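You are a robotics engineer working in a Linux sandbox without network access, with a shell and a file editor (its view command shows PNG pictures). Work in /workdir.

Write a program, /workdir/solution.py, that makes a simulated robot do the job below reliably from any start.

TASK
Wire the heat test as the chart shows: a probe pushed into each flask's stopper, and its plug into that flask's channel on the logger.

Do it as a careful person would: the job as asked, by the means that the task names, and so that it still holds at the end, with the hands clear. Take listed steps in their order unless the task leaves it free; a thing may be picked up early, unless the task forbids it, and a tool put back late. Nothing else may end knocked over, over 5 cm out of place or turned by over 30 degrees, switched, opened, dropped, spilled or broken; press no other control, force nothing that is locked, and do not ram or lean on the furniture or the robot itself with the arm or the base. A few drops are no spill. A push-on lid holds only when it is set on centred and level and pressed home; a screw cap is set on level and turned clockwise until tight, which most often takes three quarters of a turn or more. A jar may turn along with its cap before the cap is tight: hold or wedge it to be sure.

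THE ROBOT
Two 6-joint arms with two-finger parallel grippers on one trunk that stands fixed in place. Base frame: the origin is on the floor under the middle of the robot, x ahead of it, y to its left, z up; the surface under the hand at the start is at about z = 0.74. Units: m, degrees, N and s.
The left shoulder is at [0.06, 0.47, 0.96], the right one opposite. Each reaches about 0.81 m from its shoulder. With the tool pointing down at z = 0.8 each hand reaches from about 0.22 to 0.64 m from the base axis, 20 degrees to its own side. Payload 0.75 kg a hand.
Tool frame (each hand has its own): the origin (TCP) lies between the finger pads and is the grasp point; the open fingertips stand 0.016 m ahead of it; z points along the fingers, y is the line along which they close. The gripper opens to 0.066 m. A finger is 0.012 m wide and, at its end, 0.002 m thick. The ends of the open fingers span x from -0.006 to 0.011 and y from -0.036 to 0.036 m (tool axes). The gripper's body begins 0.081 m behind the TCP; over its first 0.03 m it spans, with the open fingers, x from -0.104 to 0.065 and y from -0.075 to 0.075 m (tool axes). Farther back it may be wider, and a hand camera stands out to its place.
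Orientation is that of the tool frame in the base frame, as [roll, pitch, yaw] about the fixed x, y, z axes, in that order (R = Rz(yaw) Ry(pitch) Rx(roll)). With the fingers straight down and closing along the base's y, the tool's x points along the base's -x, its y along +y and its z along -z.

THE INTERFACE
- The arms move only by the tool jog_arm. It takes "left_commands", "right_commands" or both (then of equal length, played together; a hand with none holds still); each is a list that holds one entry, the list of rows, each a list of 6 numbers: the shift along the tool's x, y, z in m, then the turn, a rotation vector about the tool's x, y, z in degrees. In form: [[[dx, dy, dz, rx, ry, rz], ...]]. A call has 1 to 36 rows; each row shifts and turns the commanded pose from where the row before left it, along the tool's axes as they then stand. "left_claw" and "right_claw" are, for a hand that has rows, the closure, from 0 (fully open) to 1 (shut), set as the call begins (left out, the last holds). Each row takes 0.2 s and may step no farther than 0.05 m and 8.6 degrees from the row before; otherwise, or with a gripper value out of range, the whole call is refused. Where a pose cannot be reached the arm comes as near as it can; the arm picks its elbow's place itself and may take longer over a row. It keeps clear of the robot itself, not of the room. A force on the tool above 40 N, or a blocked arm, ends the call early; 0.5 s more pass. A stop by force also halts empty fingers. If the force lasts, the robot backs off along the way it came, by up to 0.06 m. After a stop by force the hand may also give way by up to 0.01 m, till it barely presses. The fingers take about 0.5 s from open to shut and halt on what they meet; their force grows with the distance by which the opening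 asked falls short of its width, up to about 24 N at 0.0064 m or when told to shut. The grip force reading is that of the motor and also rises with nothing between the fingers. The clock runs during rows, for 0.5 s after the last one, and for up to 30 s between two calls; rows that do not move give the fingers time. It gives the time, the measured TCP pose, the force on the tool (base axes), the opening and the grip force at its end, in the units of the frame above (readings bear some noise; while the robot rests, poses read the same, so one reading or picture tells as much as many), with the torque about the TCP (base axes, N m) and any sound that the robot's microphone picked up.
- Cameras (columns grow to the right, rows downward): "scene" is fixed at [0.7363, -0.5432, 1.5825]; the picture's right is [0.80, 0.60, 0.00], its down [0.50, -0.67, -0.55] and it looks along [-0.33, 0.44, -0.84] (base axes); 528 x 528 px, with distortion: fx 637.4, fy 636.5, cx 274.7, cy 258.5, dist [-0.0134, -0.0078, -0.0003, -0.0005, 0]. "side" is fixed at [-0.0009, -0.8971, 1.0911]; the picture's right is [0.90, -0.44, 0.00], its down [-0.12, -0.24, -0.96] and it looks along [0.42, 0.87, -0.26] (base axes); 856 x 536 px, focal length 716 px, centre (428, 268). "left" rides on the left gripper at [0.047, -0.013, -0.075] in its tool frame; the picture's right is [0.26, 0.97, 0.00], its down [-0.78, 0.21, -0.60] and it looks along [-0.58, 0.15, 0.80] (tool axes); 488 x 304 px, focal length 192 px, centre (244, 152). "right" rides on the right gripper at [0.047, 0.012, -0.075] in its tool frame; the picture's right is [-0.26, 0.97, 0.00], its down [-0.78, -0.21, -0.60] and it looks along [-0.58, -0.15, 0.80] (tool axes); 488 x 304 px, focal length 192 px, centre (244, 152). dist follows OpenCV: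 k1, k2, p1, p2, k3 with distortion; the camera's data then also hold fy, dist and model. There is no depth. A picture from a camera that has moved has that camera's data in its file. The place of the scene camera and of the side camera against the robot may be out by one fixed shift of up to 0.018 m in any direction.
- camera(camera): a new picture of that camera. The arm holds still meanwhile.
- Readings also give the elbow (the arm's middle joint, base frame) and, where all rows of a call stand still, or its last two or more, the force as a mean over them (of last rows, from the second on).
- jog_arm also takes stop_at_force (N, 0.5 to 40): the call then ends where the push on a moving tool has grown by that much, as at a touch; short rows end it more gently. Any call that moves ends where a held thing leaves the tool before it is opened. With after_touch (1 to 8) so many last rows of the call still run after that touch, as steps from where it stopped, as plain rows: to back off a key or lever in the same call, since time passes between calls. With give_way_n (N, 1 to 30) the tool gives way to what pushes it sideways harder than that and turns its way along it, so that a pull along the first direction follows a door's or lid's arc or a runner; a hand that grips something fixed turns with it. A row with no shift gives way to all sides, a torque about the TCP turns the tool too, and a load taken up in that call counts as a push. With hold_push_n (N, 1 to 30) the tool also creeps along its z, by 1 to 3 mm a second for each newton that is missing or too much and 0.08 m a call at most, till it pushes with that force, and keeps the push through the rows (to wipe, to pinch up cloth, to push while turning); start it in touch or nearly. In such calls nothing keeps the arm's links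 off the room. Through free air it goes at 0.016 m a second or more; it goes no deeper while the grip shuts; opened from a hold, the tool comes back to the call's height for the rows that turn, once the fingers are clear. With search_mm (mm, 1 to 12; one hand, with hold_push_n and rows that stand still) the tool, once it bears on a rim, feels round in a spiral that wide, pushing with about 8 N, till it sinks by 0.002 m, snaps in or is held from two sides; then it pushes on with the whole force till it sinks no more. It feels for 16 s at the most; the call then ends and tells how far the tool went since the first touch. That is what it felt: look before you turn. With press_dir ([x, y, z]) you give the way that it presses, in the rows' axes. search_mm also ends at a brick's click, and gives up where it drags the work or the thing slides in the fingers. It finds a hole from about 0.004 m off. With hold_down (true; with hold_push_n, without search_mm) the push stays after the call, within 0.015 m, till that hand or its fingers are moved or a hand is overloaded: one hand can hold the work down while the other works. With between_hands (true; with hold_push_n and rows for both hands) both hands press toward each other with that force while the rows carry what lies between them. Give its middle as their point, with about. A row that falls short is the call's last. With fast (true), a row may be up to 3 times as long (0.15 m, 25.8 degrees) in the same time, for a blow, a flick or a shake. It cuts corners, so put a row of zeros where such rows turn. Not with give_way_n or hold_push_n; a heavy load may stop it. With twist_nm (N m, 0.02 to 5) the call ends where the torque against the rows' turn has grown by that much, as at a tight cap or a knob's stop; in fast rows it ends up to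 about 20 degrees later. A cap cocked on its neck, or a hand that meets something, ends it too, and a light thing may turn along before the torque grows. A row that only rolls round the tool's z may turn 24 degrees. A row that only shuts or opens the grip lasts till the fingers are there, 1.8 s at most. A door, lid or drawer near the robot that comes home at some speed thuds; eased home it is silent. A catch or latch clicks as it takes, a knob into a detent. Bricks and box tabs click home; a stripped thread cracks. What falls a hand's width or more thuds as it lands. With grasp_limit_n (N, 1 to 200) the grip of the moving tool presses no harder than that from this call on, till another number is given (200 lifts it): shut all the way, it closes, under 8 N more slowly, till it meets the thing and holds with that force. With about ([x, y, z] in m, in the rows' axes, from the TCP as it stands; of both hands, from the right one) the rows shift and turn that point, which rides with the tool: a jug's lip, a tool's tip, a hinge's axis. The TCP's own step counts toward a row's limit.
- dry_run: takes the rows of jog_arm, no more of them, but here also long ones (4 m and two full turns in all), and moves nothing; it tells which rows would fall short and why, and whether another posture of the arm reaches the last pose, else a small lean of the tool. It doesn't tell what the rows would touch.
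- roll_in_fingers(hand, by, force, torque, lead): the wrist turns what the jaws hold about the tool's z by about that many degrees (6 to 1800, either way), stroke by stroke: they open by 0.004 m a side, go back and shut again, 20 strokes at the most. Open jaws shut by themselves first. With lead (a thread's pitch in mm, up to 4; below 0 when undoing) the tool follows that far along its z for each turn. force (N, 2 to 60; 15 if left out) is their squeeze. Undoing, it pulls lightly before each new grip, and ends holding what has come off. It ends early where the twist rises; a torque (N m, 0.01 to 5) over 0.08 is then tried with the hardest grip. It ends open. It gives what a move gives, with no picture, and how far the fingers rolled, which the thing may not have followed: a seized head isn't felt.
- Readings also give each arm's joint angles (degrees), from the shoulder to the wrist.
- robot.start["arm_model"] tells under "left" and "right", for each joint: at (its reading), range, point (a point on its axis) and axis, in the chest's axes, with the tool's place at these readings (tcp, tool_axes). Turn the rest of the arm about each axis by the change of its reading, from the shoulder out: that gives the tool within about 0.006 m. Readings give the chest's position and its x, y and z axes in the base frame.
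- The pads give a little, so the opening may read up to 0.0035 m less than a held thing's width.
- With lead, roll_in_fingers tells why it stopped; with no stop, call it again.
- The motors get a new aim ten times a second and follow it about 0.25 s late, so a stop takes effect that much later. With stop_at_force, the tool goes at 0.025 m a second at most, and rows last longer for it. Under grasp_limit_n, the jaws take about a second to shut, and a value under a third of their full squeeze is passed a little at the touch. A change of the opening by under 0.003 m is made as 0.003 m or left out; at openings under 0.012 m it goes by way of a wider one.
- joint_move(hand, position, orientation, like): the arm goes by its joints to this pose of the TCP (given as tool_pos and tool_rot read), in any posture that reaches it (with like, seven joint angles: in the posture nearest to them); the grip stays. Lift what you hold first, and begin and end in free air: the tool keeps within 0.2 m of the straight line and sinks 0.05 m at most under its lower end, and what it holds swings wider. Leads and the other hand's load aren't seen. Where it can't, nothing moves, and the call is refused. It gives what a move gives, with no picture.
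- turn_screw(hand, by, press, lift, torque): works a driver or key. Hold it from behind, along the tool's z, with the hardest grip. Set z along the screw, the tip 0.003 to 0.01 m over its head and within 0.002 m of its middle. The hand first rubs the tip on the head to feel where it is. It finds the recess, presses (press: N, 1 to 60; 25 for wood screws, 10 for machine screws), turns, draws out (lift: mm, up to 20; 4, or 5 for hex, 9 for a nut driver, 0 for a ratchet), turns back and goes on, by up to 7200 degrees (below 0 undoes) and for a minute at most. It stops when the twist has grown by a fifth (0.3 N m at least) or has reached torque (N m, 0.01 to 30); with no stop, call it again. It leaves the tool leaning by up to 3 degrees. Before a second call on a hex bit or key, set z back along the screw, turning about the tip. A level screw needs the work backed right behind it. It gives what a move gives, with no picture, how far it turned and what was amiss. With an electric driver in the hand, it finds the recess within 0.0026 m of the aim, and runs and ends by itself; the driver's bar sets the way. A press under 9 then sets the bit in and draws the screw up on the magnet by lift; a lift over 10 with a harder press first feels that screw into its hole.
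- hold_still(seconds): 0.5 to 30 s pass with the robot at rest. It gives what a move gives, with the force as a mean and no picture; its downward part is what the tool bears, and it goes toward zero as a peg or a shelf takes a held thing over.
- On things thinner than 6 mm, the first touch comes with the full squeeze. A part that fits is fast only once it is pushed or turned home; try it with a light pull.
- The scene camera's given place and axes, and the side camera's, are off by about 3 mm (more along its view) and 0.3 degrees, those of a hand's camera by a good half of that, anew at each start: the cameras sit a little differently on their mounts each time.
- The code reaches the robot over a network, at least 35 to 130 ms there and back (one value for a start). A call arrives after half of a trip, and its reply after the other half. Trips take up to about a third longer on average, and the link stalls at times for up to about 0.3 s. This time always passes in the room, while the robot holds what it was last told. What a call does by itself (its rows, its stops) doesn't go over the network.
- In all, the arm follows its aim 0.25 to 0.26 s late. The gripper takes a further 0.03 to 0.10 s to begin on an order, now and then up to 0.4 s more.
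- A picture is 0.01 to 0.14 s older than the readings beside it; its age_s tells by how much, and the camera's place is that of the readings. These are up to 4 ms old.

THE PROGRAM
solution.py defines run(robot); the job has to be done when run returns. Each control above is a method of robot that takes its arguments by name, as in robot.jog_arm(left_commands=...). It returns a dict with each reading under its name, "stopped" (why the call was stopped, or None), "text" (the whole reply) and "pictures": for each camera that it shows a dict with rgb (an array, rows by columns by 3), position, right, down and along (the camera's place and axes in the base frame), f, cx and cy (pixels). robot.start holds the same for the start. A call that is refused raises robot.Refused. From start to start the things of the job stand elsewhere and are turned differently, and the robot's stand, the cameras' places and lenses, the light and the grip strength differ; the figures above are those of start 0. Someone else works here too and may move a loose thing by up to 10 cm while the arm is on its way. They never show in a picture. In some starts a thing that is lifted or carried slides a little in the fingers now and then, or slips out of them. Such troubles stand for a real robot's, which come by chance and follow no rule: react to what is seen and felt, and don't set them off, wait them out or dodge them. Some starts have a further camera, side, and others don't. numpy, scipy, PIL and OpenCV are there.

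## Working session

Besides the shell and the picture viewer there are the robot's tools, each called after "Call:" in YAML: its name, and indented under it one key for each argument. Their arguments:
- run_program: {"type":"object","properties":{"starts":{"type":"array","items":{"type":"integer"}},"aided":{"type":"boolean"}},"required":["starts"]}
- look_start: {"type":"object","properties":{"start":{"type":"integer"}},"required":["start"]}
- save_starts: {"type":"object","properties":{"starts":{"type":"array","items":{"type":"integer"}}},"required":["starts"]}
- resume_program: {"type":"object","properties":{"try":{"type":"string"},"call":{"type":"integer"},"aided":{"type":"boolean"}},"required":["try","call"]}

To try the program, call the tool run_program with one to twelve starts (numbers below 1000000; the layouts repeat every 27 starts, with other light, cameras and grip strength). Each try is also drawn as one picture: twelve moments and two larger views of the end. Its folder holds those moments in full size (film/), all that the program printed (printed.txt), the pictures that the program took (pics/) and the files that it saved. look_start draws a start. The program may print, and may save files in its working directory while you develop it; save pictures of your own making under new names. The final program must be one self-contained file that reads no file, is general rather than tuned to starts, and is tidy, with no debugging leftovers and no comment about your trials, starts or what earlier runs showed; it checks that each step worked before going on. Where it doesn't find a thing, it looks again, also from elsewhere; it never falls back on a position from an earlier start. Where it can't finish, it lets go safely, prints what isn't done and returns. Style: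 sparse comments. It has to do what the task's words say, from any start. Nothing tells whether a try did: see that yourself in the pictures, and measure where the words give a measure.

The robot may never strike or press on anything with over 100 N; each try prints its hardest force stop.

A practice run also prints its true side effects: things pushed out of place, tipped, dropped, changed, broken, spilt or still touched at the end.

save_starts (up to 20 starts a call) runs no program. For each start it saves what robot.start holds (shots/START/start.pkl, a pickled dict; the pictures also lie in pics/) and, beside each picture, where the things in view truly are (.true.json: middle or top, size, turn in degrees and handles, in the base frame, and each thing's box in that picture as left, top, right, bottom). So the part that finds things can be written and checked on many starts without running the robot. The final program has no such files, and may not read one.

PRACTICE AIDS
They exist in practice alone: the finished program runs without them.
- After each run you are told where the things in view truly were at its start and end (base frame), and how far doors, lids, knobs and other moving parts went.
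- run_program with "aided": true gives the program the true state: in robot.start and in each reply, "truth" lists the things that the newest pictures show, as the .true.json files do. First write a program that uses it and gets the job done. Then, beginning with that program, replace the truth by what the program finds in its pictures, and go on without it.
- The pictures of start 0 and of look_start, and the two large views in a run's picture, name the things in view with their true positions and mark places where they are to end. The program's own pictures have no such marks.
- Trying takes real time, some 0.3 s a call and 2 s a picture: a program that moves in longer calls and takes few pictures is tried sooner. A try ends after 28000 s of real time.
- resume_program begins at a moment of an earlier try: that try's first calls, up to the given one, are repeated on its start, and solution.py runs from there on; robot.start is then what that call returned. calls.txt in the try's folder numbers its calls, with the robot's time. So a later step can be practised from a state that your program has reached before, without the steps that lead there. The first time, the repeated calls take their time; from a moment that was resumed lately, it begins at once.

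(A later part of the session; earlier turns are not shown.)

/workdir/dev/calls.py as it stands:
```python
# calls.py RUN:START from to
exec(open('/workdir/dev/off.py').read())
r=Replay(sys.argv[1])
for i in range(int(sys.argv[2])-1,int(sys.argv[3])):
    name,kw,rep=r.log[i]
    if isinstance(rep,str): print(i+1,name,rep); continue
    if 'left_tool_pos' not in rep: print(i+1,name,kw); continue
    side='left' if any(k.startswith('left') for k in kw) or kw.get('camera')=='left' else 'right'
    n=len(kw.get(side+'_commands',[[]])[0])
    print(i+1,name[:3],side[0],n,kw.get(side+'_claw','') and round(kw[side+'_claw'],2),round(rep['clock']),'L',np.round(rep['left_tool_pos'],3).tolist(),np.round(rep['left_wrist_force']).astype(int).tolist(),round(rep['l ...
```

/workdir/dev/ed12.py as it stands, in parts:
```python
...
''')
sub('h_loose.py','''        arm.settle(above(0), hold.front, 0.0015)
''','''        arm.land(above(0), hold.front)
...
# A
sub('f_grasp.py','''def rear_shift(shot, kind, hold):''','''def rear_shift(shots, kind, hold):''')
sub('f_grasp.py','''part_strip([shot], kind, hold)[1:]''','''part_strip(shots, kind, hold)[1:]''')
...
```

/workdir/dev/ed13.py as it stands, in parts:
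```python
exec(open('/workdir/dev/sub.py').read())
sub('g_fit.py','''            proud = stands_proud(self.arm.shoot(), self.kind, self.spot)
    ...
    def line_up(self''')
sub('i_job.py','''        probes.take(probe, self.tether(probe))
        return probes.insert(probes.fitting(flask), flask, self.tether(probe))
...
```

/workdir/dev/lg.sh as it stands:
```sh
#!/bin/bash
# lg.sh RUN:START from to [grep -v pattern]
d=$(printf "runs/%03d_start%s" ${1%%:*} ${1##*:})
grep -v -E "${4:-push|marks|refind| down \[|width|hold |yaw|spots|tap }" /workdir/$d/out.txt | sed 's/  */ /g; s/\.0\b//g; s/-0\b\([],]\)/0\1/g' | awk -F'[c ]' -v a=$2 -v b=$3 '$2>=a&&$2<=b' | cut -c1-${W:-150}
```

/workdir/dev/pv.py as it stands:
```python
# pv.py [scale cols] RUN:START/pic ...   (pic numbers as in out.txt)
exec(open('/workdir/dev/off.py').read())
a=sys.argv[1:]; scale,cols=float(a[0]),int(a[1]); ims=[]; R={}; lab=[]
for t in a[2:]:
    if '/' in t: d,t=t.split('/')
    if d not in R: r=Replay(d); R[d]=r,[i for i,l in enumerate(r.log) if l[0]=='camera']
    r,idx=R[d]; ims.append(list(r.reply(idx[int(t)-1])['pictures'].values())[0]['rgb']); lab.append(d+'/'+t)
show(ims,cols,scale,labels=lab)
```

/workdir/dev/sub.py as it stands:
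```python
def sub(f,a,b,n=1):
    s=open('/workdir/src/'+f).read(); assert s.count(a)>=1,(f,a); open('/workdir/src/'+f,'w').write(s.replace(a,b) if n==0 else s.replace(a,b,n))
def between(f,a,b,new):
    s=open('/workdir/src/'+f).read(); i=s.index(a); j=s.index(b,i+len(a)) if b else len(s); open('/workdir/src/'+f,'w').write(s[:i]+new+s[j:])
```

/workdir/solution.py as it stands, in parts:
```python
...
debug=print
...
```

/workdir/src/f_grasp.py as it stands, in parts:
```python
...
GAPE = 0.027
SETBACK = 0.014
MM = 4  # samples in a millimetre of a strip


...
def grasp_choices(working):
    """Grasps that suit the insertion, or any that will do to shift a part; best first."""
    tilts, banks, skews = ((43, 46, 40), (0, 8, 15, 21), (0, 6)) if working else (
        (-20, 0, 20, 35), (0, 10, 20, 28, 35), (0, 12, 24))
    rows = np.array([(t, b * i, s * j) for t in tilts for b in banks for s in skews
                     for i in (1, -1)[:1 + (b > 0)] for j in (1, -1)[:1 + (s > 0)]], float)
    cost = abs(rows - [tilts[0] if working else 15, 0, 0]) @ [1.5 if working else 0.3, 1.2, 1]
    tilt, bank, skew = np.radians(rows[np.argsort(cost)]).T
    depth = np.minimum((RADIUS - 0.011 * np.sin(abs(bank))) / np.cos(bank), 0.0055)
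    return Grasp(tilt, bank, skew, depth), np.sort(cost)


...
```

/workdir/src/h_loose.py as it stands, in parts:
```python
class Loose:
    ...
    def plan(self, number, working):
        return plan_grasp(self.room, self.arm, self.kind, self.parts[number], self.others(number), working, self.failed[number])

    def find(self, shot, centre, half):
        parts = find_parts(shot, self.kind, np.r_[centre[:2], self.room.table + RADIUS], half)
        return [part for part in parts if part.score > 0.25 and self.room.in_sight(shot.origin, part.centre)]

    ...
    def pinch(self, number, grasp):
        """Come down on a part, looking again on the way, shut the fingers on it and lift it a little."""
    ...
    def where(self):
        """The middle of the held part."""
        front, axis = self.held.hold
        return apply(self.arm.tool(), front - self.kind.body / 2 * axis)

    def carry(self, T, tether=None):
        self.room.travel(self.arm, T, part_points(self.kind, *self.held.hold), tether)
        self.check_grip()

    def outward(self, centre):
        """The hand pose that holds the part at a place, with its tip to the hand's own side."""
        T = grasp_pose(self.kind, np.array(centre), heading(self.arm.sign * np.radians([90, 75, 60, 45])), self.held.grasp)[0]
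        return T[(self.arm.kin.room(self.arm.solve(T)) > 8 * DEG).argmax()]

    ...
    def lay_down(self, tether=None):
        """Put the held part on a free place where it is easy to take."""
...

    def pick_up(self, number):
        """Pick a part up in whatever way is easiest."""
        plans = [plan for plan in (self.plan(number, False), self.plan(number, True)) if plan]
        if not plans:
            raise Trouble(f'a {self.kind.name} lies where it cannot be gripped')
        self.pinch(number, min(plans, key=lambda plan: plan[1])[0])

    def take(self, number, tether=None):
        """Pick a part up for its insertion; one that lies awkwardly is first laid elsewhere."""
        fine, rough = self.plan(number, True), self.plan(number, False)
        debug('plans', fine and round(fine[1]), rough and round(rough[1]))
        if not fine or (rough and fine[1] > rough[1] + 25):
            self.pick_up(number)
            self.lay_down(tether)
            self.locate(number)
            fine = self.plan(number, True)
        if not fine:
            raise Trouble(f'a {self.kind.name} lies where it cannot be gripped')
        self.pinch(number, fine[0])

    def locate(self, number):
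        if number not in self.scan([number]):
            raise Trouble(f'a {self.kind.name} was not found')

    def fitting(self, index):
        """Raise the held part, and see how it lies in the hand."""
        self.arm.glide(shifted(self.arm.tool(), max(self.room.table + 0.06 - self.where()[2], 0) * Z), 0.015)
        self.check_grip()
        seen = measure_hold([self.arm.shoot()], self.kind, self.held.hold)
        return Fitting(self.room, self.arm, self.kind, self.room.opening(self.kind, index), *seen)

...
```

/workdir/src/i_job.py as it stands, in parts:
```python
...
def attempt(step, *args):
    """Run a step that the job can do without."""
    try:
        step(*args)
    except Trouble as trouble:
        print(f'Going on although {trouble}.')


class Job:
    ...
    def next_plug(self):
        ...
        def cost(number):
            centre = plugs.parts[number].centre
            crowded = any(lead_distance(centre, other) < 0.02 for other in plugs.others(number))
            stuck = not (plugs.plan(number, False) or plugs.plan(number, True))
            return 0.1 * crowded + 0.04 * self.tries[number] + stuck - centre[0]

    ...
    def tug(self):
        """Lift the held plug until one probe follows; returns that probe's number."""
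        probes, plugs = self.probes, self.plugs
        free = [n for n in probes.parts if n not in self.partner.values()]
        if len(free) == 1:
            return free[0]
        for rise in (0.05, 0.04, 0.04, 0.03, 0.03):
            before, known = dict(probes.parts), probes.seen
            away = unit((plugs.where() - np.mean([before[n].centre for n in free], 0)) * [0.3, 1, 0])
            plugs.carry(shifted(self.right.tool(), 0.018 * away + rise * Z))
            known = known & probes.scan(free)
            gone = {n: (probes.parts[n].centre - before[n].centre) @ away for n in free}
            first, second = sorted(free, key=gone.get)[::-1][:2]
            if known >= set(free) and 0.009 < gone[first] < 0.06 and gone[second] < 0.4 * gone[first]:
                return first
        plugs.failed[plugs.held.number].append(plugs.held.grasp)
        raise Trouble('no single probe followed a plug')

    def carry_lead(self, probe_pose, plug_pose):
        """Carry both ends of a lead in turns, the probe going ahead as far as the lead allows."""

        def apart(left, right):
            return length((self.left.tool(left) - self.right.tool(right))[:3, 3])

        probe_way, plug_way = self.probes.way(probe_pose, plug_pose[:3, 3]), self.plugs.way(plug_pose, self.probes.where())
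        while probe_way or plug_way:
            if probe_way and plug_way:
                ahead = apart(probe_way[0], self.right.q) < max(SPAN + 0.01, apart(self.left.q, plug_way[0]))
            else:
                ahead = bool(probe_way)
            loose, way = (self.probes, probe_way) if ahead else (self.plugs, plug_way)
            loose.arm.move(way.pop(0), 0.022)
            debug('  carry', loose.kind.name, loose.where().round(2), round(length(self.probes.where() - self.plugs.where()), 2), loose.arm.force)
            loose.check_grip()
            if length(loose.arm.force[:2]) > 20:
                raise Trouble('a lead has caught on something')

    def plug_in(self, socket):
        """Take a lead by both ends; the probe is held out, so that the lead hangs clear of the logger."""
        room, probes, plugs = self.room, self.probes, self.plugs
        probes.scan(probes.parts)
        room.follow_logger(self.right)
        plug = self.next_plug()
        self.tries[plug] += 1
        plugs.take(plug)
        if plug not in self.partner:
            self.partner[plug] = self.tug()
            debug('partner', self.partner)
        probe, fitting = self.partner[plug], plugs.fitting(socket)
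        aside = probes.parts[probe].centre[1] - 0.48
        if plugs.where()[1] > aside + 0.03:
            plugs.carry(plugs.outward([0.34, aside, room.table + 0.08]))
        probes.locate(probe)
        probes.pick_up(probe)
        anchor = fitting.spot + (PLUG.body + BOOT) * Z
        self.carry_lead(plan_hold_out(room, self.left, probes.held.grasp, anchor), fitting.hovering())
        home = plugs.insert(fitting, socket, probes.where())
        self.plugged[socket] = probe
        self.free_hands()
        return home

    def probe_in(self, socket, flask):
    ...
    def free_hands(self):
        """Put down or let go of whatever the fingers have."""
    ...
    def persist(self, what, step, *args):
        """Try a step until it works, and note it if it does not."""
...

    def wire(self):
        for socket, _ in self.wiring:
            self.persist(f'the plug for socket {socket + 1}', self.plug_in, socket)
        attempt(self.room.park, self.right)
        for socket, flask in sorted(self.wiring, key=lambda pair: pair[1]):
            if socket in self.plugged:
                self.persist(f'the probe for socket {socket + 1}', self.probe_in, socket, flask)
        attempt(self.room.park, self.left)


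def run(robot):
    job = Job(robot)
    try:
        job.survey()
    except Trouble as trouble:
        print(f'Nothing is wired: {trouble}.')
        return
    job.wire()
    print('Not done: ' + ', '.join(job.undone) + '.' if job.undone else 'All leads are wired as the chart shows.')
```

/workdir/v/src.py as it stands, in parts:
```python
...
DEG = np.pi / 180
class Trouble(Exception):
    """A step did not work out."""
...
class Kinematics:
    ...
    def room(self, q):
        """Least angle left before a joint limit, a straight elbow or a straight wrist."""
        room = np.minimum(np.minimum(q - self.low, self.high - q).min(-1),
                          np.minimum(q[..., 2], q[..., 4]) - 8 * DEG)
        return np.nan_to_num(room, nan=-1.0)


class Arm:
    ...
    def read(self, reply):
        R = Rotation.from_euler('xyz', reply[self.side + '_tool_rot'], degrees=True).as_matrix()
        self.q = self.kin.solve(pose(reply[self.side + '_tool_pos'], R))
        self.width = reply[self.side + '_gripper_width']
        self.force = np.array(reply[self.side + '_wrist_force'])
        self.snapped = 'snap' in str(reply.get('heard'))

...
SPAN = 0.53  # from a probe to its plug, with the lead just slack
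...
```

View /workdir/runs/033_start60/film.png

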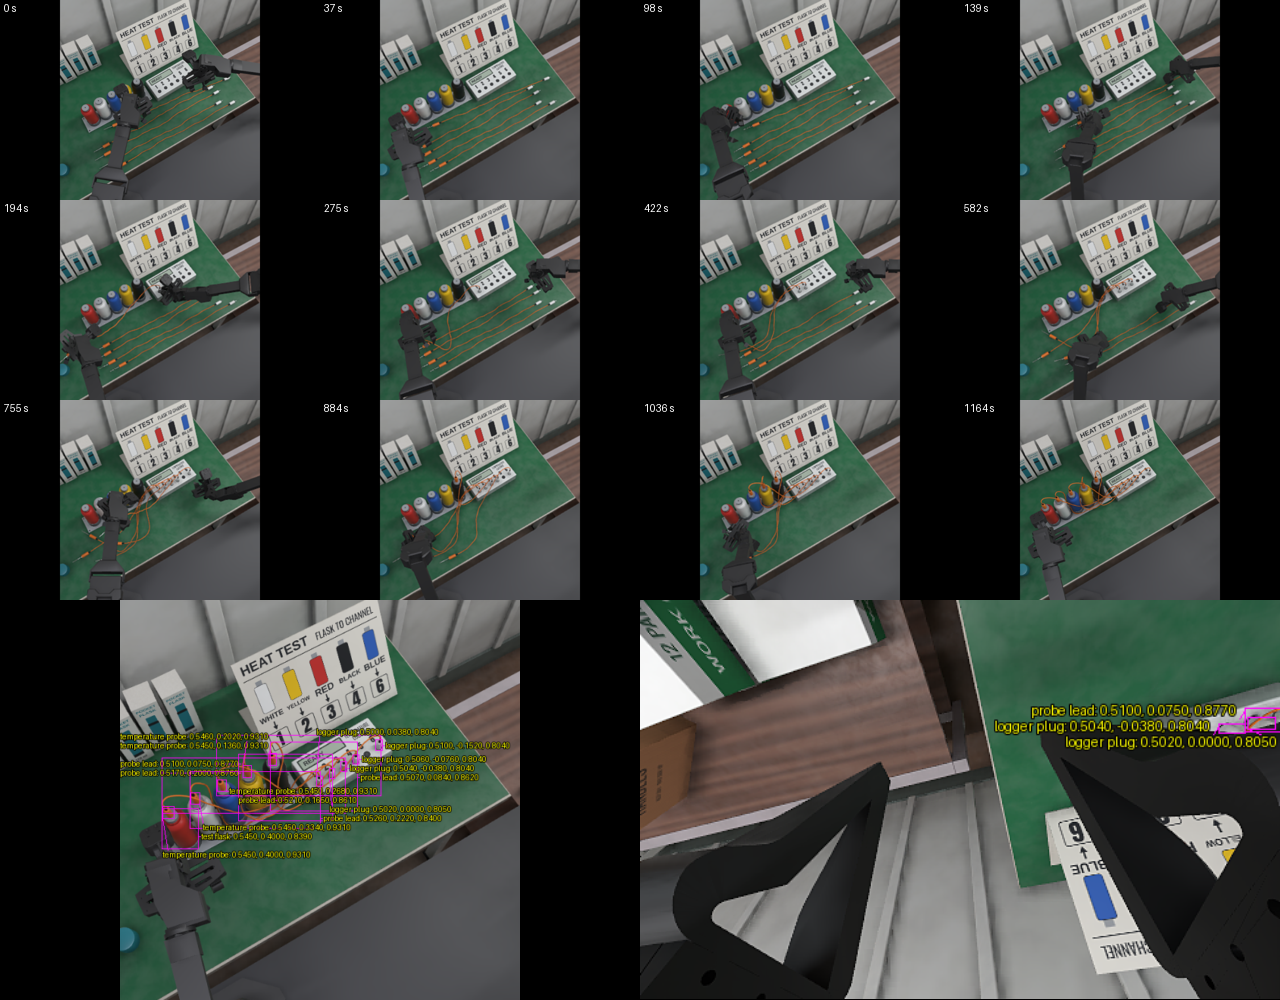

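```bash
cd /workdir && cp -r src dev/src_ctx9a && cat > dev/ed14.py <<'EOF'
exec(open('/workdir/dev/sub.py').read())
between('h_loose.py','''    def pick_up(self, number):''','''    def locate(self''','''    def pick_up(self, number):
        """Pick a part up in a way that suits its insertion, unless another is much easier."""
        fine, rough = self.plan(number, True), self.plan(number, False)
        debug('plans', fine and round(fine[1]), rough and round(rough[1]))
        if not fine and not rough:
            raise Trouble(f'a {self.kind.name} lies where it cannot be gripped')
        self.pinch(number, (rough if not fine or (rough and fine[1] > rough[1] + 25) else fine)[0])

    def take(self, number, tether=None):
        """Get a part into the hand for its insertion; one that is held awkwardly is laid down and taken anew."""
        if not self.held:
            self.pick_up(number)
        if self.held.grasp.tilt < min(WORKING_TILTS) * DEG:
            self.lay_down(tether)
            self.locate(number)
            fine = self.plan(number, True)
            if not fine:
                raise Trouble(f'a {self.kind.name} lies awkwardly')
            self.pinch(number, fine[0])

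''')
sub('f_grasp.py','''((43, 46, 40), (0, 8, 15, 21), (0, 6)) if working''','''(WORKING_TILTS, (0, 8, 15, 21), (0, 6)) if working''')
sub('f_grasp.py','''SETBACK = 0.014
''','''SETBACK = 0.014
WORKING_TILTS = 43, 46, 40
''')
sub('i_job.py','''        self.free_hands()
        return home
''','''        attempt(room.park, self.right)
        return home
''')
sub('i_job.py','''        probes.locate(probe)
        probes.take(probe, tether)''','''        if not probes.held:
            probes.locate(probe)
        probes.take(probe, tether)''')
between('i_job.py','''    def wire(self):''','''

def run(''','''    def wire(self):
        for socket, flask in self.wiring:
            self.persist(f'the plug for socket {socket + 1}', self.plug_in, socket)
            if socket in self.plugged:
                self.persist(f'the probe for socket {socket + 1}', self.probe_in, socket, flask)
        for arm in self.arms:
            attempt(self.room.park, arm)
''')
between('i_job.py','''            if known >= set(free) and 0.009''','''
    def carry_lead''','''            if known >= {first, second} and gone[second] > max(0.009, 0.4 * gone[first]):
                self.tries[plugs.held.number] += 4
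                raise Trouble('another lead lies on the one that was lifted')
            if known >= set(free) and 0.009 < gone[first] < 0.06 and gone[second] < 0.4 * gone[first]:
                return first
        plugs.failed[plugs.held.number].append(plugs.held.grasp)
        raise Trouble('no single probe followed a plug')
''')
EOF
python3 dev/ed14.py && python3 build.py dev && python3 -c "import solution"
```

```text
(no output)
```

Call:
run_program:
  starts: [88,84,82,63]

```text
start 88: the program ran to its end; ended at 1041 s after 858 calls; force stops 0; side effects: none; picture: runs/034_start88/film.png
truly, at the start (base frame, m): probe lead middle [0.224, 0.056, 0.743]; temperature probe middle [0.225, 0.4, 0.747], turned -1.0 degrees; logger plug middle [0.218, -0.267, 0.747], turned 179.0 degrees; probe lead middle [0.263, 0.138, 0.743]; temperature probe middle [0.263, 0.47, 0.747], turned 0.0 degrees; logger plug middle [0.261, -0.173, 0.747], turned 180.0 degrees; probe lead middle [0.319, 0.112, 0.743]; temperature probe middle [0.309, 0.455, 0.747], turned 0.0 degrees; logger plug middle [0.319, -0.209, 0.747], turned -7.0 degrees; probe lead middle [0.33, -0.023, 0.743]; temperature probe middle [0.356, 0.306, 0.747], turned -7.0 degrees; logger plug middle [0.285, -0.328, 0.747], turned 170.0 degrees; probe lead middle [0.361, 0.085, 0.743]; temperature probe middle [0.37, 0.429, 0.747], turned -2.0 degrees; logger plug middle [0.346, -0.238, 0.747], turned 178.0 degrees; test flask middle [0.495, 0.202, 0.839], turned -90.0 degrees
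truly, at the end (base frame, m): probe lead middle [0.474, 0.202, 0.894]; temperature probe middle [0.495, 0.4, 0.931], turned 43.0 degrees; logger plug middle [0.47, -0.028, 0.804], turned 169.0 degrees; probe lead middle [0.478, 0.167, 0.859]; temperature probe middle [0.495, 0.202, 0.931], turned 22.0 degrees; logger plug middle [0.468, 0.01, 0.804], turned 175.0 degrees; probe lead middle [0.459, 0.076, 0.843]; temperature probe middle [0.495, 0.136, 0.931], turned 5.0 degrees; logger plug middle [0.472, -0.066, 0.804], turned -174.0 degrees; probe lead middle [0.469, 0.08, 0.872]; temperature probe middle [0.495, 0.268, 0.931], turned -16.0 degrees; logger plug middle [0.475, -0.142, 0.804], turned -159.0 degrees; probe lead middle [0.486, 0.231, 0.842]; temperature probe middle [0.495, 0.334, 0.931], turned 31.0 degrees; logger plug middle [0.467, 0.048, 0.804], turned -176.0 degrees; test flask middle [0.495, 0.4, 0.839], turned -90.0 degrees
[c225 p54] Trying again with the plug for socket 2: another lead lies on the one that was lifted.
[c858 p143] All leads are wired as the chart shows.

start 84: the program ran to its end; ended at 1241 s after 1039 calls; force stops 0; side effects: none; picture: runs/034_start84/film.png
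truly, at the start (base frame, m): probe lead middle [0.263, 0.106, 0.743]; temperature probe middle [0.261, 0.45, 0.747], turned 0.0 degrees; logger plug middle [0.259, -0.217, 0.747], turned 180.0 degrees; probe lead middle [0.405, 0.017, 0.743]; temperature probe middle [0.468, 0.343, 0.747], turned -11.0 degrees; logger plug middle [0.345, -0.288, 0.747], turned 169.0 degrees; probe lead middle [0.342, 0.17, 0.743]; temperature probe middle [0.327, 0.514, 0.747], turned 2.0 degrees; logger plug middle [0.354, -0.153, 0.747], turned -178.0 degrees; probe lead middle [0.39, 0.131, 0.743]; temperature probe middle [0.377, 0.463, 0.747], turned 2.0 degrees; logger plug middle [0.399, -0.18, 0.747], turned -178.0 degrees; probe lead middle [0.44, 0.125, 0.743]; temperature probe middle [0.43, 0.468, 0.747], turned 1.0 degrees; logger plug middle [0.443, -0.198, 0.747], turned -179.0 degrees; temperature logger middle [0.538, -0.025, 0.765], turned -87.0 degrees
truly, at the end (base frame, m): probe lead middle [0.516, 0.111, 0.895]; temperature probe middle [0.545, 0.318, 0.931], turned 30.0 degrees; logger plug middle [0.509, -0.122, 0.804], turned 158.0 degrees; probe lead middle [0.519, 0.232, 0.884]; temperature probe middle [0.545, 0.45, 0.931], turned -1.0 degrees; logger plug middle [0.504, -0.008, 0.804], turned 174.0 degrees; probe lead middle [0.504, 0.125, 0.854]; temperature probe middle [0.545, 0.186, 0.931], turned 24.0 degrees; logger plug middle [0.506, -0.046, 0.804], turned 170.0 degrees; probe lead middle [0.523, 0.183, 0.848]; temperature probe middle [0.545, 0.251, 0.931], turned 12.0 degrees; logger plug middle [0.502, 0.03, 0.804], turned 179.0 degrees; probe lead middle [0.524, 0.265, 0.837]; temperature probe middle [0.545, 0.384, 0.931], turned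 41.0 degrees; logger plug middle [0.5, 0.068, 0.804], turned -162.0 degrees; test flask middle [0.545, 0.45, 0.839], turned -90.0 degrees
[c510 p87] Trying again with the plug for socket 3: the left arm was stopped (stopped in row 3 (left hand): the held thing left th
[c510 p87] Going on although a probe has slipped out.
[c1039 p155] All leads are wired as the chart shows.

start 82: the program ran to its end; ended at 896 s after 769 calls; force stops 0; side effects: none; picture: runs/034_start82/film.png
truly, at the start (base frame, m): probe lead middle [0.282, 0.016, 0.743]; temperature probe middle [0.278, 0.36, 0.747], turned 0.0 degrees; logger plug middle [0.281, -0.307, 0.747], turned -180.0 degrees; probe lead middle [0.319, 0.042, 0.743]; temperature probe middle [0.317, 0.374, 0.747], turned 0.0 degrees; logger plug middle [0.317, -0.269, 0.747], turned 180.0 degrees; probe lead middle [0.357, 0.042, 0.743]; temperature probe middle [0.357, 0.386, 0.747], turned 0.0 degrees; logger plug middle [0.357, -0.281, 0.747], turned 180.0 degrees; probe lead middle [0.359, -0.084, 0.743]; temperature probe middle [0.387, 0.247, 0.747], turned -5.0 degrees; logger plug middle [0.33, -0.393, 0.747], turned 173.0 degrees; probe lead middle [0.462, 0.087, 0.743]; temperature probe middle [0.485, 0.431, 0.747], turned -4.0 degrees; logger plug middle [0.435, -0.234, 0.747], turned 176.0 degrees; temperature logger middle [0.533, -0.133, 0.765], turned -88.0 degrees
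truly, at the end (base frame, m): probe lead middle [0.51, 0.008, 0.883]; temperature probe middle [0.545, 0.218, 0.931], turned 20.0 degrees; logger plug middle [0.503, -0.229, 0.804], turned 148.0 degrees; probe lead middle [0.515, 0.007, 0.863]; temperature probe middle [0.545, 0.086, 0.931], turned 21.0 degrees; logger plug middle [0.501, -0.153, 0.804], turned 158.0 degrees; probe lead middle [0.525, 0.129, 0.884]; temperature probe middle [0.546, 0.349, 0.932], turned 37.0 degrees; logger plug middle [0.499, -0.115, 0.804], turned 158.0 degrees; probe lead middle [0.533, 0.098, 0.858]; temperature probe middle [0.545, 0.152, 0.931], turned 23.0 degrees; logger plug middle [0.498, -0.077, 0.804], turned 164.0 degrees; probe lead middle [0.517, 0.157, 0.838]; temperature probe middle [0.545, 0.284, 0.931], turned -18.0 degrees; logger plug middle [0.497, -0.039, 0.804], turned -178.0 degrees; test flask middle [0.546, 0.35, 0.839], turned -90.0 degrees
[c769 p136] All leads are wired as the chart shows.

start 63: the program ran to its end; ended at 1145 s after 1021 calls; force stops 0; side effects: none; picture: runs/034_start63/film.png
truly, at the start (base frame, m): probe lead middle [0.259, 0.008, 0.743]; temperature probe middle [0.264, 0.352, 0.747], turned -1.0 degrees; logger plug middle [0.251, -0.315, 0.747], turned 179.0 degrees; probe lead middle [0.311, 0.03, 0.743]; temperature probe middle [0.319, 0.362, 0.747], turned -2.0 degrees; logger plug middle [0.301, -0.281, 0.747], turned 178.0 degrees; probe lead middle [0.358, 0.042, 0.743]; temperature probe middle [0.357, 0.386, 0.747], turned 0.0 degrees; logger plug middle [0.357, -0.281, 0.747], turned 180.0 degrees; probe lead middle [0.396, 0.081, 0.743]; temperature probe middle [0.393,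 0.413, 0.747], turned 0.0 degrees; logger plug middle [0.396, -0.23, 0.747], turned -180.0 degrees; probe lead middle [0.466, 0.013, 0.743]; temperature probe middle [0.478, 0.357, 0.747], turned -2.0 degrees; logger plug middle [0.449, -0.309, 0.747], turned 178.0 degrees; test flask middle [0.545, 0.086, 0.839], turned -90.0 degrees
truly, at the end (base frame, m): probe lead middle [0.514, 0.028, 0.873]; temperature probe middle [0.545, 0.218, 0.931], turned 13.0 degrees; logger plug middle [0.526, -0.195, 0.804], turned 158.0 degrees; probe lead middle [0.513, 0.037, 0.86]; temperature probe middle [0.545, 0.085, 0.931], turned 22.0 degrees; logger plug middle [0.521, -0.119, 0.804], turned 169.0 degrees; probe lead middle [0.523, 0.151, 0.892]; temperature probe middle [0.545, 0.35, 0.931], turned 30.0 degrees; logger plug middle [0.519, -0.081, 0.804], turned 169.0 degrees; probe lead middle [0.53, 0.115, 0.863]; temperature probe middle [0.545, 0.152, 0.931], turned 19.0 degrees; logger plug middle [0.517, -0.043, 0.804], turned 174.0 degrees; probe lead middle [0.532, 0.176, 0.842]; temperature probe middle [0.545, 0.284, 0.931], turned 28.0 degrees; logger plug middle [0.514, -0.005, 0.804], turned 179.0 degrees; test flask middle [0.545, 0.35, 0.839], turned -90.0 degrees
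[c1021 p147] All leads are wired as the chart shows.
```

```bash
cd /workdir && cp -r src dev/src_ctx9b; X='push|chamfer|tap|marks|pin |hold \[|refind|down \[|width|spots|yaw|hold out|logger'; dev/lg.sh 34:84 440 600 "$X" | cut -c1-200 | head -50; python3 dev/calls.py 34:84 503 516 | cut -c1-330; for r in 34:88 34:84 34:82 34:63; do dev/lg.sh $r 0 2000 zzz | grep -E 'aim|seat|tip moved' | awk '/tip moved/{printf "L"} /aim/{printf "a"} /seat/{printf "S(%s %s) ", $4,$5}'; echo; done
```

```text
[c447 p76] mouth [ 1.1 -0. -1. ] shift 0.3
[c455 p76] aim [-2. 0.3 0. ] at [-2. 0.5 -9. ]
[c477 p77] seat True 1
[c479 p78] scan probe 1 looks; {0: [0, 0], 1: [0, 0], 3: [0, 0]} 3
[c483 p80] scan plug 1 looks; {0: [0, 0], 3: [0, 0], 4: [0, 0]} 3
[c483 p80] plans 4 6
[c483 p80] == grasp plug 0 [ 0.3641 -0.2283] [-0.14 -0.99] [43. 0. 0.]
[c495 p83] scan probe 1 looks; {0: [0, 1], 1: [0, 0], 3: [1, -17]} 3
[c495 p83] partner {2: 4, 1: 2, 0: 3}
[c499 p85] scan probe 1 looks; {0: [0, -1], 1: [0, 0], 3: [0, -1]} 3
[c499 p85] plans None 58
[c499 p85] == grasp probe 3 [0.4995 0.3532] [0.07 1. ] [20. 35. 0.]
[c510 p87] Trying again with the plug for socket 3: the left arm was stopped (stopped in row 3 (left hand): the held thing left the tool; the commande
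[c510 p87] Going on although a probe has slipped out.
[c512 p87] lay plug 0 [ 0.36 -0.26] [ 0. -1.] True
[c521 p88] scan probe 1 looks; {0: [0, -2], 1: [0, -2], 3: [1, -10]} 3
[c526 p90] scan plug 1 looks; {0: [0, -1], 3: [0, 0], 4: [0, 0]} 3
[c526 p90] plans 4 6
[c526 p90] == grasp plug 0 [ 0.3597 -0.2613] [-0.02 -1. ] [43. 0. 0.]
[c540 p94] scan probe 1 looks; {0: [0, 1], 1: [0, 1], 3: [0, -6]} 3
[c540 p94] plans None 68
[c540 p94] == grasp probe 3 [0.5004 0.3356] [0.07 1. ] [ 0. 35. 0.]
[c552 p96] carry plug [ 0.39 -0.22 0.81] 0.57 [ 0. -0.7 -3.5]
[c553 p96] carry plug [ 0.42 -0.18 0.82] 0.52 [ 1.6 1.1 -3.4]
[c554 p96] carry probe [0.46 0.33 0.79] 0.5 [ 4.4 -1.3 -3.8]
[c555 p96] carry probe [0.43 0.32 0.81] 0.5 [ 3.6 -2.4 -3. ]
[c556 p96] carry probe [0.45 0.37 0.86] 0.54 [ 1.2 -0.4 -2.6]
[c557 p96] carry plug [ 0.45 -0.13 0.85] 0.49 [ 0.1 0.8 -3.1]
[c558 p96] carry probe [0.45 0.41 0.91] 0.54 [ 0.5 0.6 -3.9]
[c559 p96] carry plug [ 0.46 -0.07 0.89] 0.48 [ 1.9 1.2 -3.1]
[c560 p96] carry probe [0.43 0.45 0.94] 0.52 [ 1.1 -0.6 -3.7]
[c561 p96] carry plug [ 0.47 -0.02 0.94] 0.47 [ 0.4 0.3 -3.4]
[c562 p96] carry probe [0.41 0.47 0.97] 0.5 [ 0.2 -0.3 -4.6]
[c563 p96] carry probe [0.38 0.47 1. ] 0.51 [ 1.9 -0.6 -3.3]
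[c570 p99] tip moved 1 True True
[c583 p100] mouth [-2.7 0. 1.4] shift 0
[c593 p100] aim [-0.2 -0.1 0. ] at [ 0.4 -0.5 -2.3]
503 jog l 3  613 L [0.477, 0.353, 0.78] [-3, 1, 2] 27.0 R [0.361, -0.238, 0.824] [2, 3, -2] 12.5  
504 camera {'camera': 'left'}
505 jog l 2  614 L [0.488, 0.353, 0.767] [-4, 2, 4] 27.0 R [0.361, -0.238, 0.825] [2, 3, -2] 12.5  
506 jog l 2  615 L [0.49, 0.352, 0.766] [-8, 3, 6] 27.4 R [0.361, -0.238, 0.825] [2, 1, -1] 12.5  
507 jog l 1  616 L [0.492, 0.351, 0.766] [-22, 5, 24] 27.4 R [0.361, -0.238, 0.825] [2, 2, -2] 12.5  
508 jog l 1  616 L [0.492, 0.351, 0.767] [-1, 1, 0] 27.0 R [0.361, -0.238, 0.825] [2, 2, -3] 12.5  
509 jog l 4 1.0 618 L [0.492, 0.351, 0.767] [-1, 0, 2] 12.5 R [0.361, -0.238, 0.825] [2, 2, -2] 12.5  
510 jog l 3  620 L [0.482, 0.352, 0.782] [0, 0, 0] 0.0 R [0.361, -0.238, 0.825] [2, 1, 0] 12.5  stopped in row 3 (left hand): the held thing left the tool; the commanded pose is now the measured one
511 jog l 4 0.59 621 L [0.482, 0.352, 0.782] [0, 0, 0] 27.0 R [0.361, -0.238, 0.825] [1, 2, 0] 12.5  
512 jog l 5  623 L [0.457, 0.355, 0.814] [4, -1, -4] 27.0 R [0.361, -0.238, 0.825] [0, 0, 1] 12.5  
513 jog r 3  626 L [0.457, 0.356, 0.814] [4, -1, -3] 27.0 R [0.354, -0.251, 0.786] [1, 1, 2] 12.5  
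514 jog r 3  628 L [0.457, 0.356, 0.814] [3, -1, -4] 27.0 R [0.354, -0.254, 0.764] [-1, -2, 2] 12.5  
515 jog r 2  629 L [0.457, 0.356, 0.814] [3, -1, -2] 27.0 R [0.354, -0.253, 0.759] [-1, -3, 3] 12.5  
516 jog r 2  630 L [0.457, 0.356, 0.815] [3, -1, -3] 27.0 R [0.354, -0.252, 0.756] [-5, -5, 7] 12.5  
LaaS(True 1.8) LaS(True 1) LaaS(True 1.8) LaS(True 0.3) LaaS(True 2) LaS(True 1) LaS(True 2) LaS(True 0.5) LaS(True 2.3) S(True 2) LaS(True 0.5) 
LaaaaaaLaaS(True 0) LaaS(True 1) LaS(True 0) LaS(True 1) LaS(True -0.3) LaaaaaaLaS(True 1) LaS(True -0.3) LaS(True 0.5) LaS(True -0.5) LaS(True 1.5) 
LaS(True 0) LaS(True 0.5) LaS(True 0) LaS(True 0.3) LaS(True -0.3) LaS(True 1.3) LaS(True 0) LaS(True 0.3) LaS(True 0) LaS(True 0.8) 
LaaaS(True 1.5) LaaS(True 0.5) LaaS(True 1.3) LaS(True 0.3) LaS(True 1.5) LaS(True 0.3) LaaS(True 1.8) LaaaaaaLaaaaaaLLaS(True 0.8) LaS(True 1.5) LaS(True 0.5) 
```

```bash
cd /workdir && grep -h 'tip moved' runs/03[34]_*/out.txt | awk '{print $5,$6,$7}' | sort -n | tail -14 | tr '\n' ';'; echo; grep -h 'tip moved' runs/03[34]_*/out.txt | awk '{print $6,$7}' | sort | uniq -c; python3 dev/calls.py 33:58 720 724 | cut -c1-70;  python3 dev/calls.py 33:58 746 756 | cut -c1-70; python3 dev/calls.py 33:55 869 874 | cut -c1-70; python3 dev/pv.py 0.8 3 33:58/127 132 133 33:55/157 158 159
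```

```text
1.9 True True;2.1 False True;2.3 False True;2.3 False True;2.5 True True;2.5 True True;2.8 True True;3.2 True False;3.6 False True;4.0 True False;4.1 True True;4.3 True False;4.4 True True;10.2 True True;
      8 False True
      5 True False
    111 True True
720 jog l 2  963 L [0.425, 0.193, 0.754] [-4, 1, 4] 27.0 R [0.302, -0.
721 jog l 1  964 L [0.424, 0.193, 0.753] [-4, 1, 5] 26.7 R [0.302, -0.
722 jog l 1  965 L [0.425, 0.193, 0.751] [-4, 2, 6] 26.7 R [0.302, -0.
723 jog l 4 1.0 967 L [0.428, 0.193, 0.752] [-2, 0, 6] 13.2 R [0.302, 
724 jog l 3  968 L [0.421, 0.196, 0.768] [4, 0, -5] 6.2 R [0.302, -0.4
746 jog l 1  1002 L [0.438, 0.197, 0.752] [1, -1, 6] 27.3 R [0.302, -0
747 jog l 1  1003 L [0.438, 0.198, 0.752] [4, -1, 5] 27.0 R [0.302, -0
748 jog l 1  1003 L [0.437, 0.198, 0.752] [3, -1, 2] 27.0 R [0.302, -0
749 jog l 4 1.0 1005 L [0.436, 0.198, 0.752] [5, -3, 2] 14.6 R [0.302,
750 jog l 3  1007 L [0.43, 0.202, 0.766] [4, -2, -5] 14.6 R [0.302, -0
751 jog l 3  1008 L [0.43, 0.201, 0.801] [4, -2, -5] 14.6 R [0.302, -0
752 camera {'camera': 'left'}
753 jog l 27  1014 L [0.433, 0.156, 1.041] [4, -7, -12] 7.3 R [0.302, 
754 jog l 4  1016 L [0.475, 0.208, 1.028] [6, -16, -11] 7.3 R [0.302, 
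755 jog l 4  1017 L [0.502, 0.262, 1.061] [1, 1, -2] 0.0 R [0.302, -0.
756 jog l 4 0.59 1019 L [0.502, 0.262, 1.061] [-2, 1, 0] 27.0 R [0.302
869 jog l 2  1134 L [0.319, 0.243, 0.761] [-5, 3, 2] 27.0 R [0.306, -0
870 jog l 2  1135 L [0.319, 0.243, 0.757] [0, 0, 2] 27.0 R [0.306, -0.
871 jog l 1  1136 L [0.318, 0.244, 0.756] [-4, 3, 2] 27.0 R [0.306, -0
872 jog l 4 1.0 1138 L [0.313, 0.24, 0.76] [-3, 1, 17] 12.8 R [0.306, 
873 jog l 3  1140 L [0.318, 0.243, 0.777] [5, -4, -4] 2.0 R [0.306, -0
874 jog l 4 0.59 1141 L [0.317, 0.244, 0.777] [5, -4, -4] 27.2 R [0.30
```

View /workdir/v/a.png

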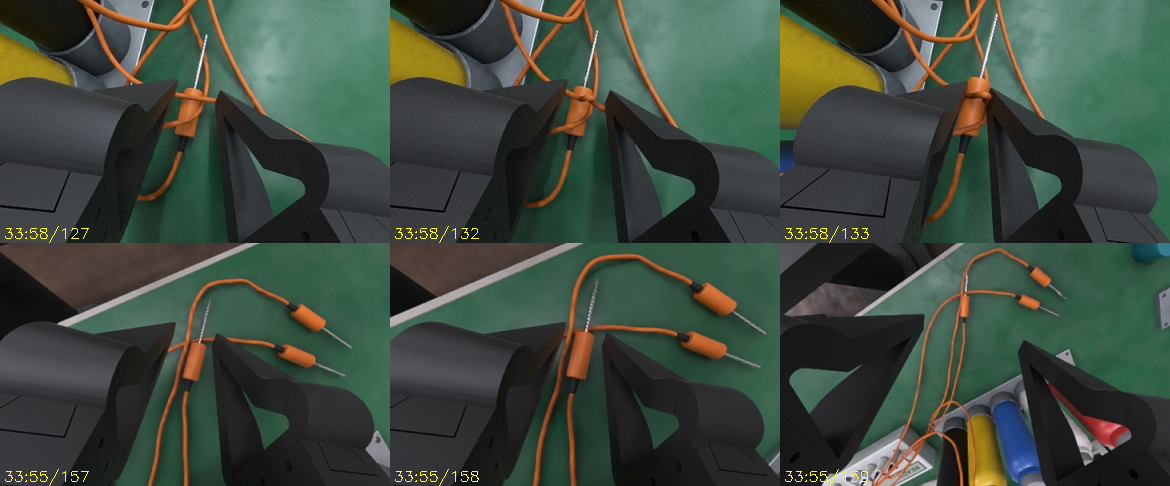

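```bash
cd /workdir && grep -h '] plans' runs/03[234]_*/out.txt | awk '{a=($4=="None")?999:$4; b=($5=="None")?999:$5; print (a<b)?a:b}' | sort -n | uniq -c | tail -22 | tr -s ' \n' ' '; cat > dev/ed15.py <<'EOF'
exec(open('/workdir/dev/sub.py').read())
sub('h_loose.py','''    def find(self, shot''','''    def awkward(self, number):
        return all(not plan or plan[1] > 50 for plan in (self.plan(number, False), self.plan(number, True)))

    def find(self, shot''')
sub('i_job.py','''            stuck = not (plugs.plan(number, False) or plugs.plan(number, True))
            return 0.1 * crowded + 0.04 * self.tries[number] + stuck - centre[0]''','''            return 0.1 * crowded + 0.04 * self.tries[number] + plugs.awkward(number) - centre[0]''')
between('i_job.py','''        aside = probes.parts[probe]''','''        anchor = fitting.spot''','''        self.draw_out(probe)
        probes.pick_up(probe)
''')
sub('i_job.py','''    def carry_lead(''','''    def draw_out(self, probe):
        """Move the held plug out of the other hand's way, and pull its probe into the open if it lies awkwardly."""
        probes, plugs = self.probes, self.plugs
        aside, height = probes.parts[probe].centre[1] - 0.48, self.room.table + 0.08
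        if plugs.where()[1] > aside + 0.03:
            plugs.carry(plugs.outward([0.34, aside, height]))
        probes.locate(probe)
        for _ in range(2):
            if probes.awkward(probe):
                x, y, _ = probes.parts[probe].centre
                front = 0.28 if x > 0.36 else 0.42
                plugs.carry(plugs.outward([front, y - np.sqrt(max((SPAN + 0.14) ** 2 - (x - front) ** 2, 0)), height]))
                probes.locate(probe)

    def carry_lead(''')
EOF
python3 dev/ed15.py && python3 build.py dev && python3 -c "import solution"
```

```text
 2 20 2 23 1 24 4 26 1 30 1 33 1 36 2 37 3 38 1 39 2 41 1 47 1 48 2 49 1 51 1 54 2 57 1 58 1 61 1 64 1 68 9 999 
```

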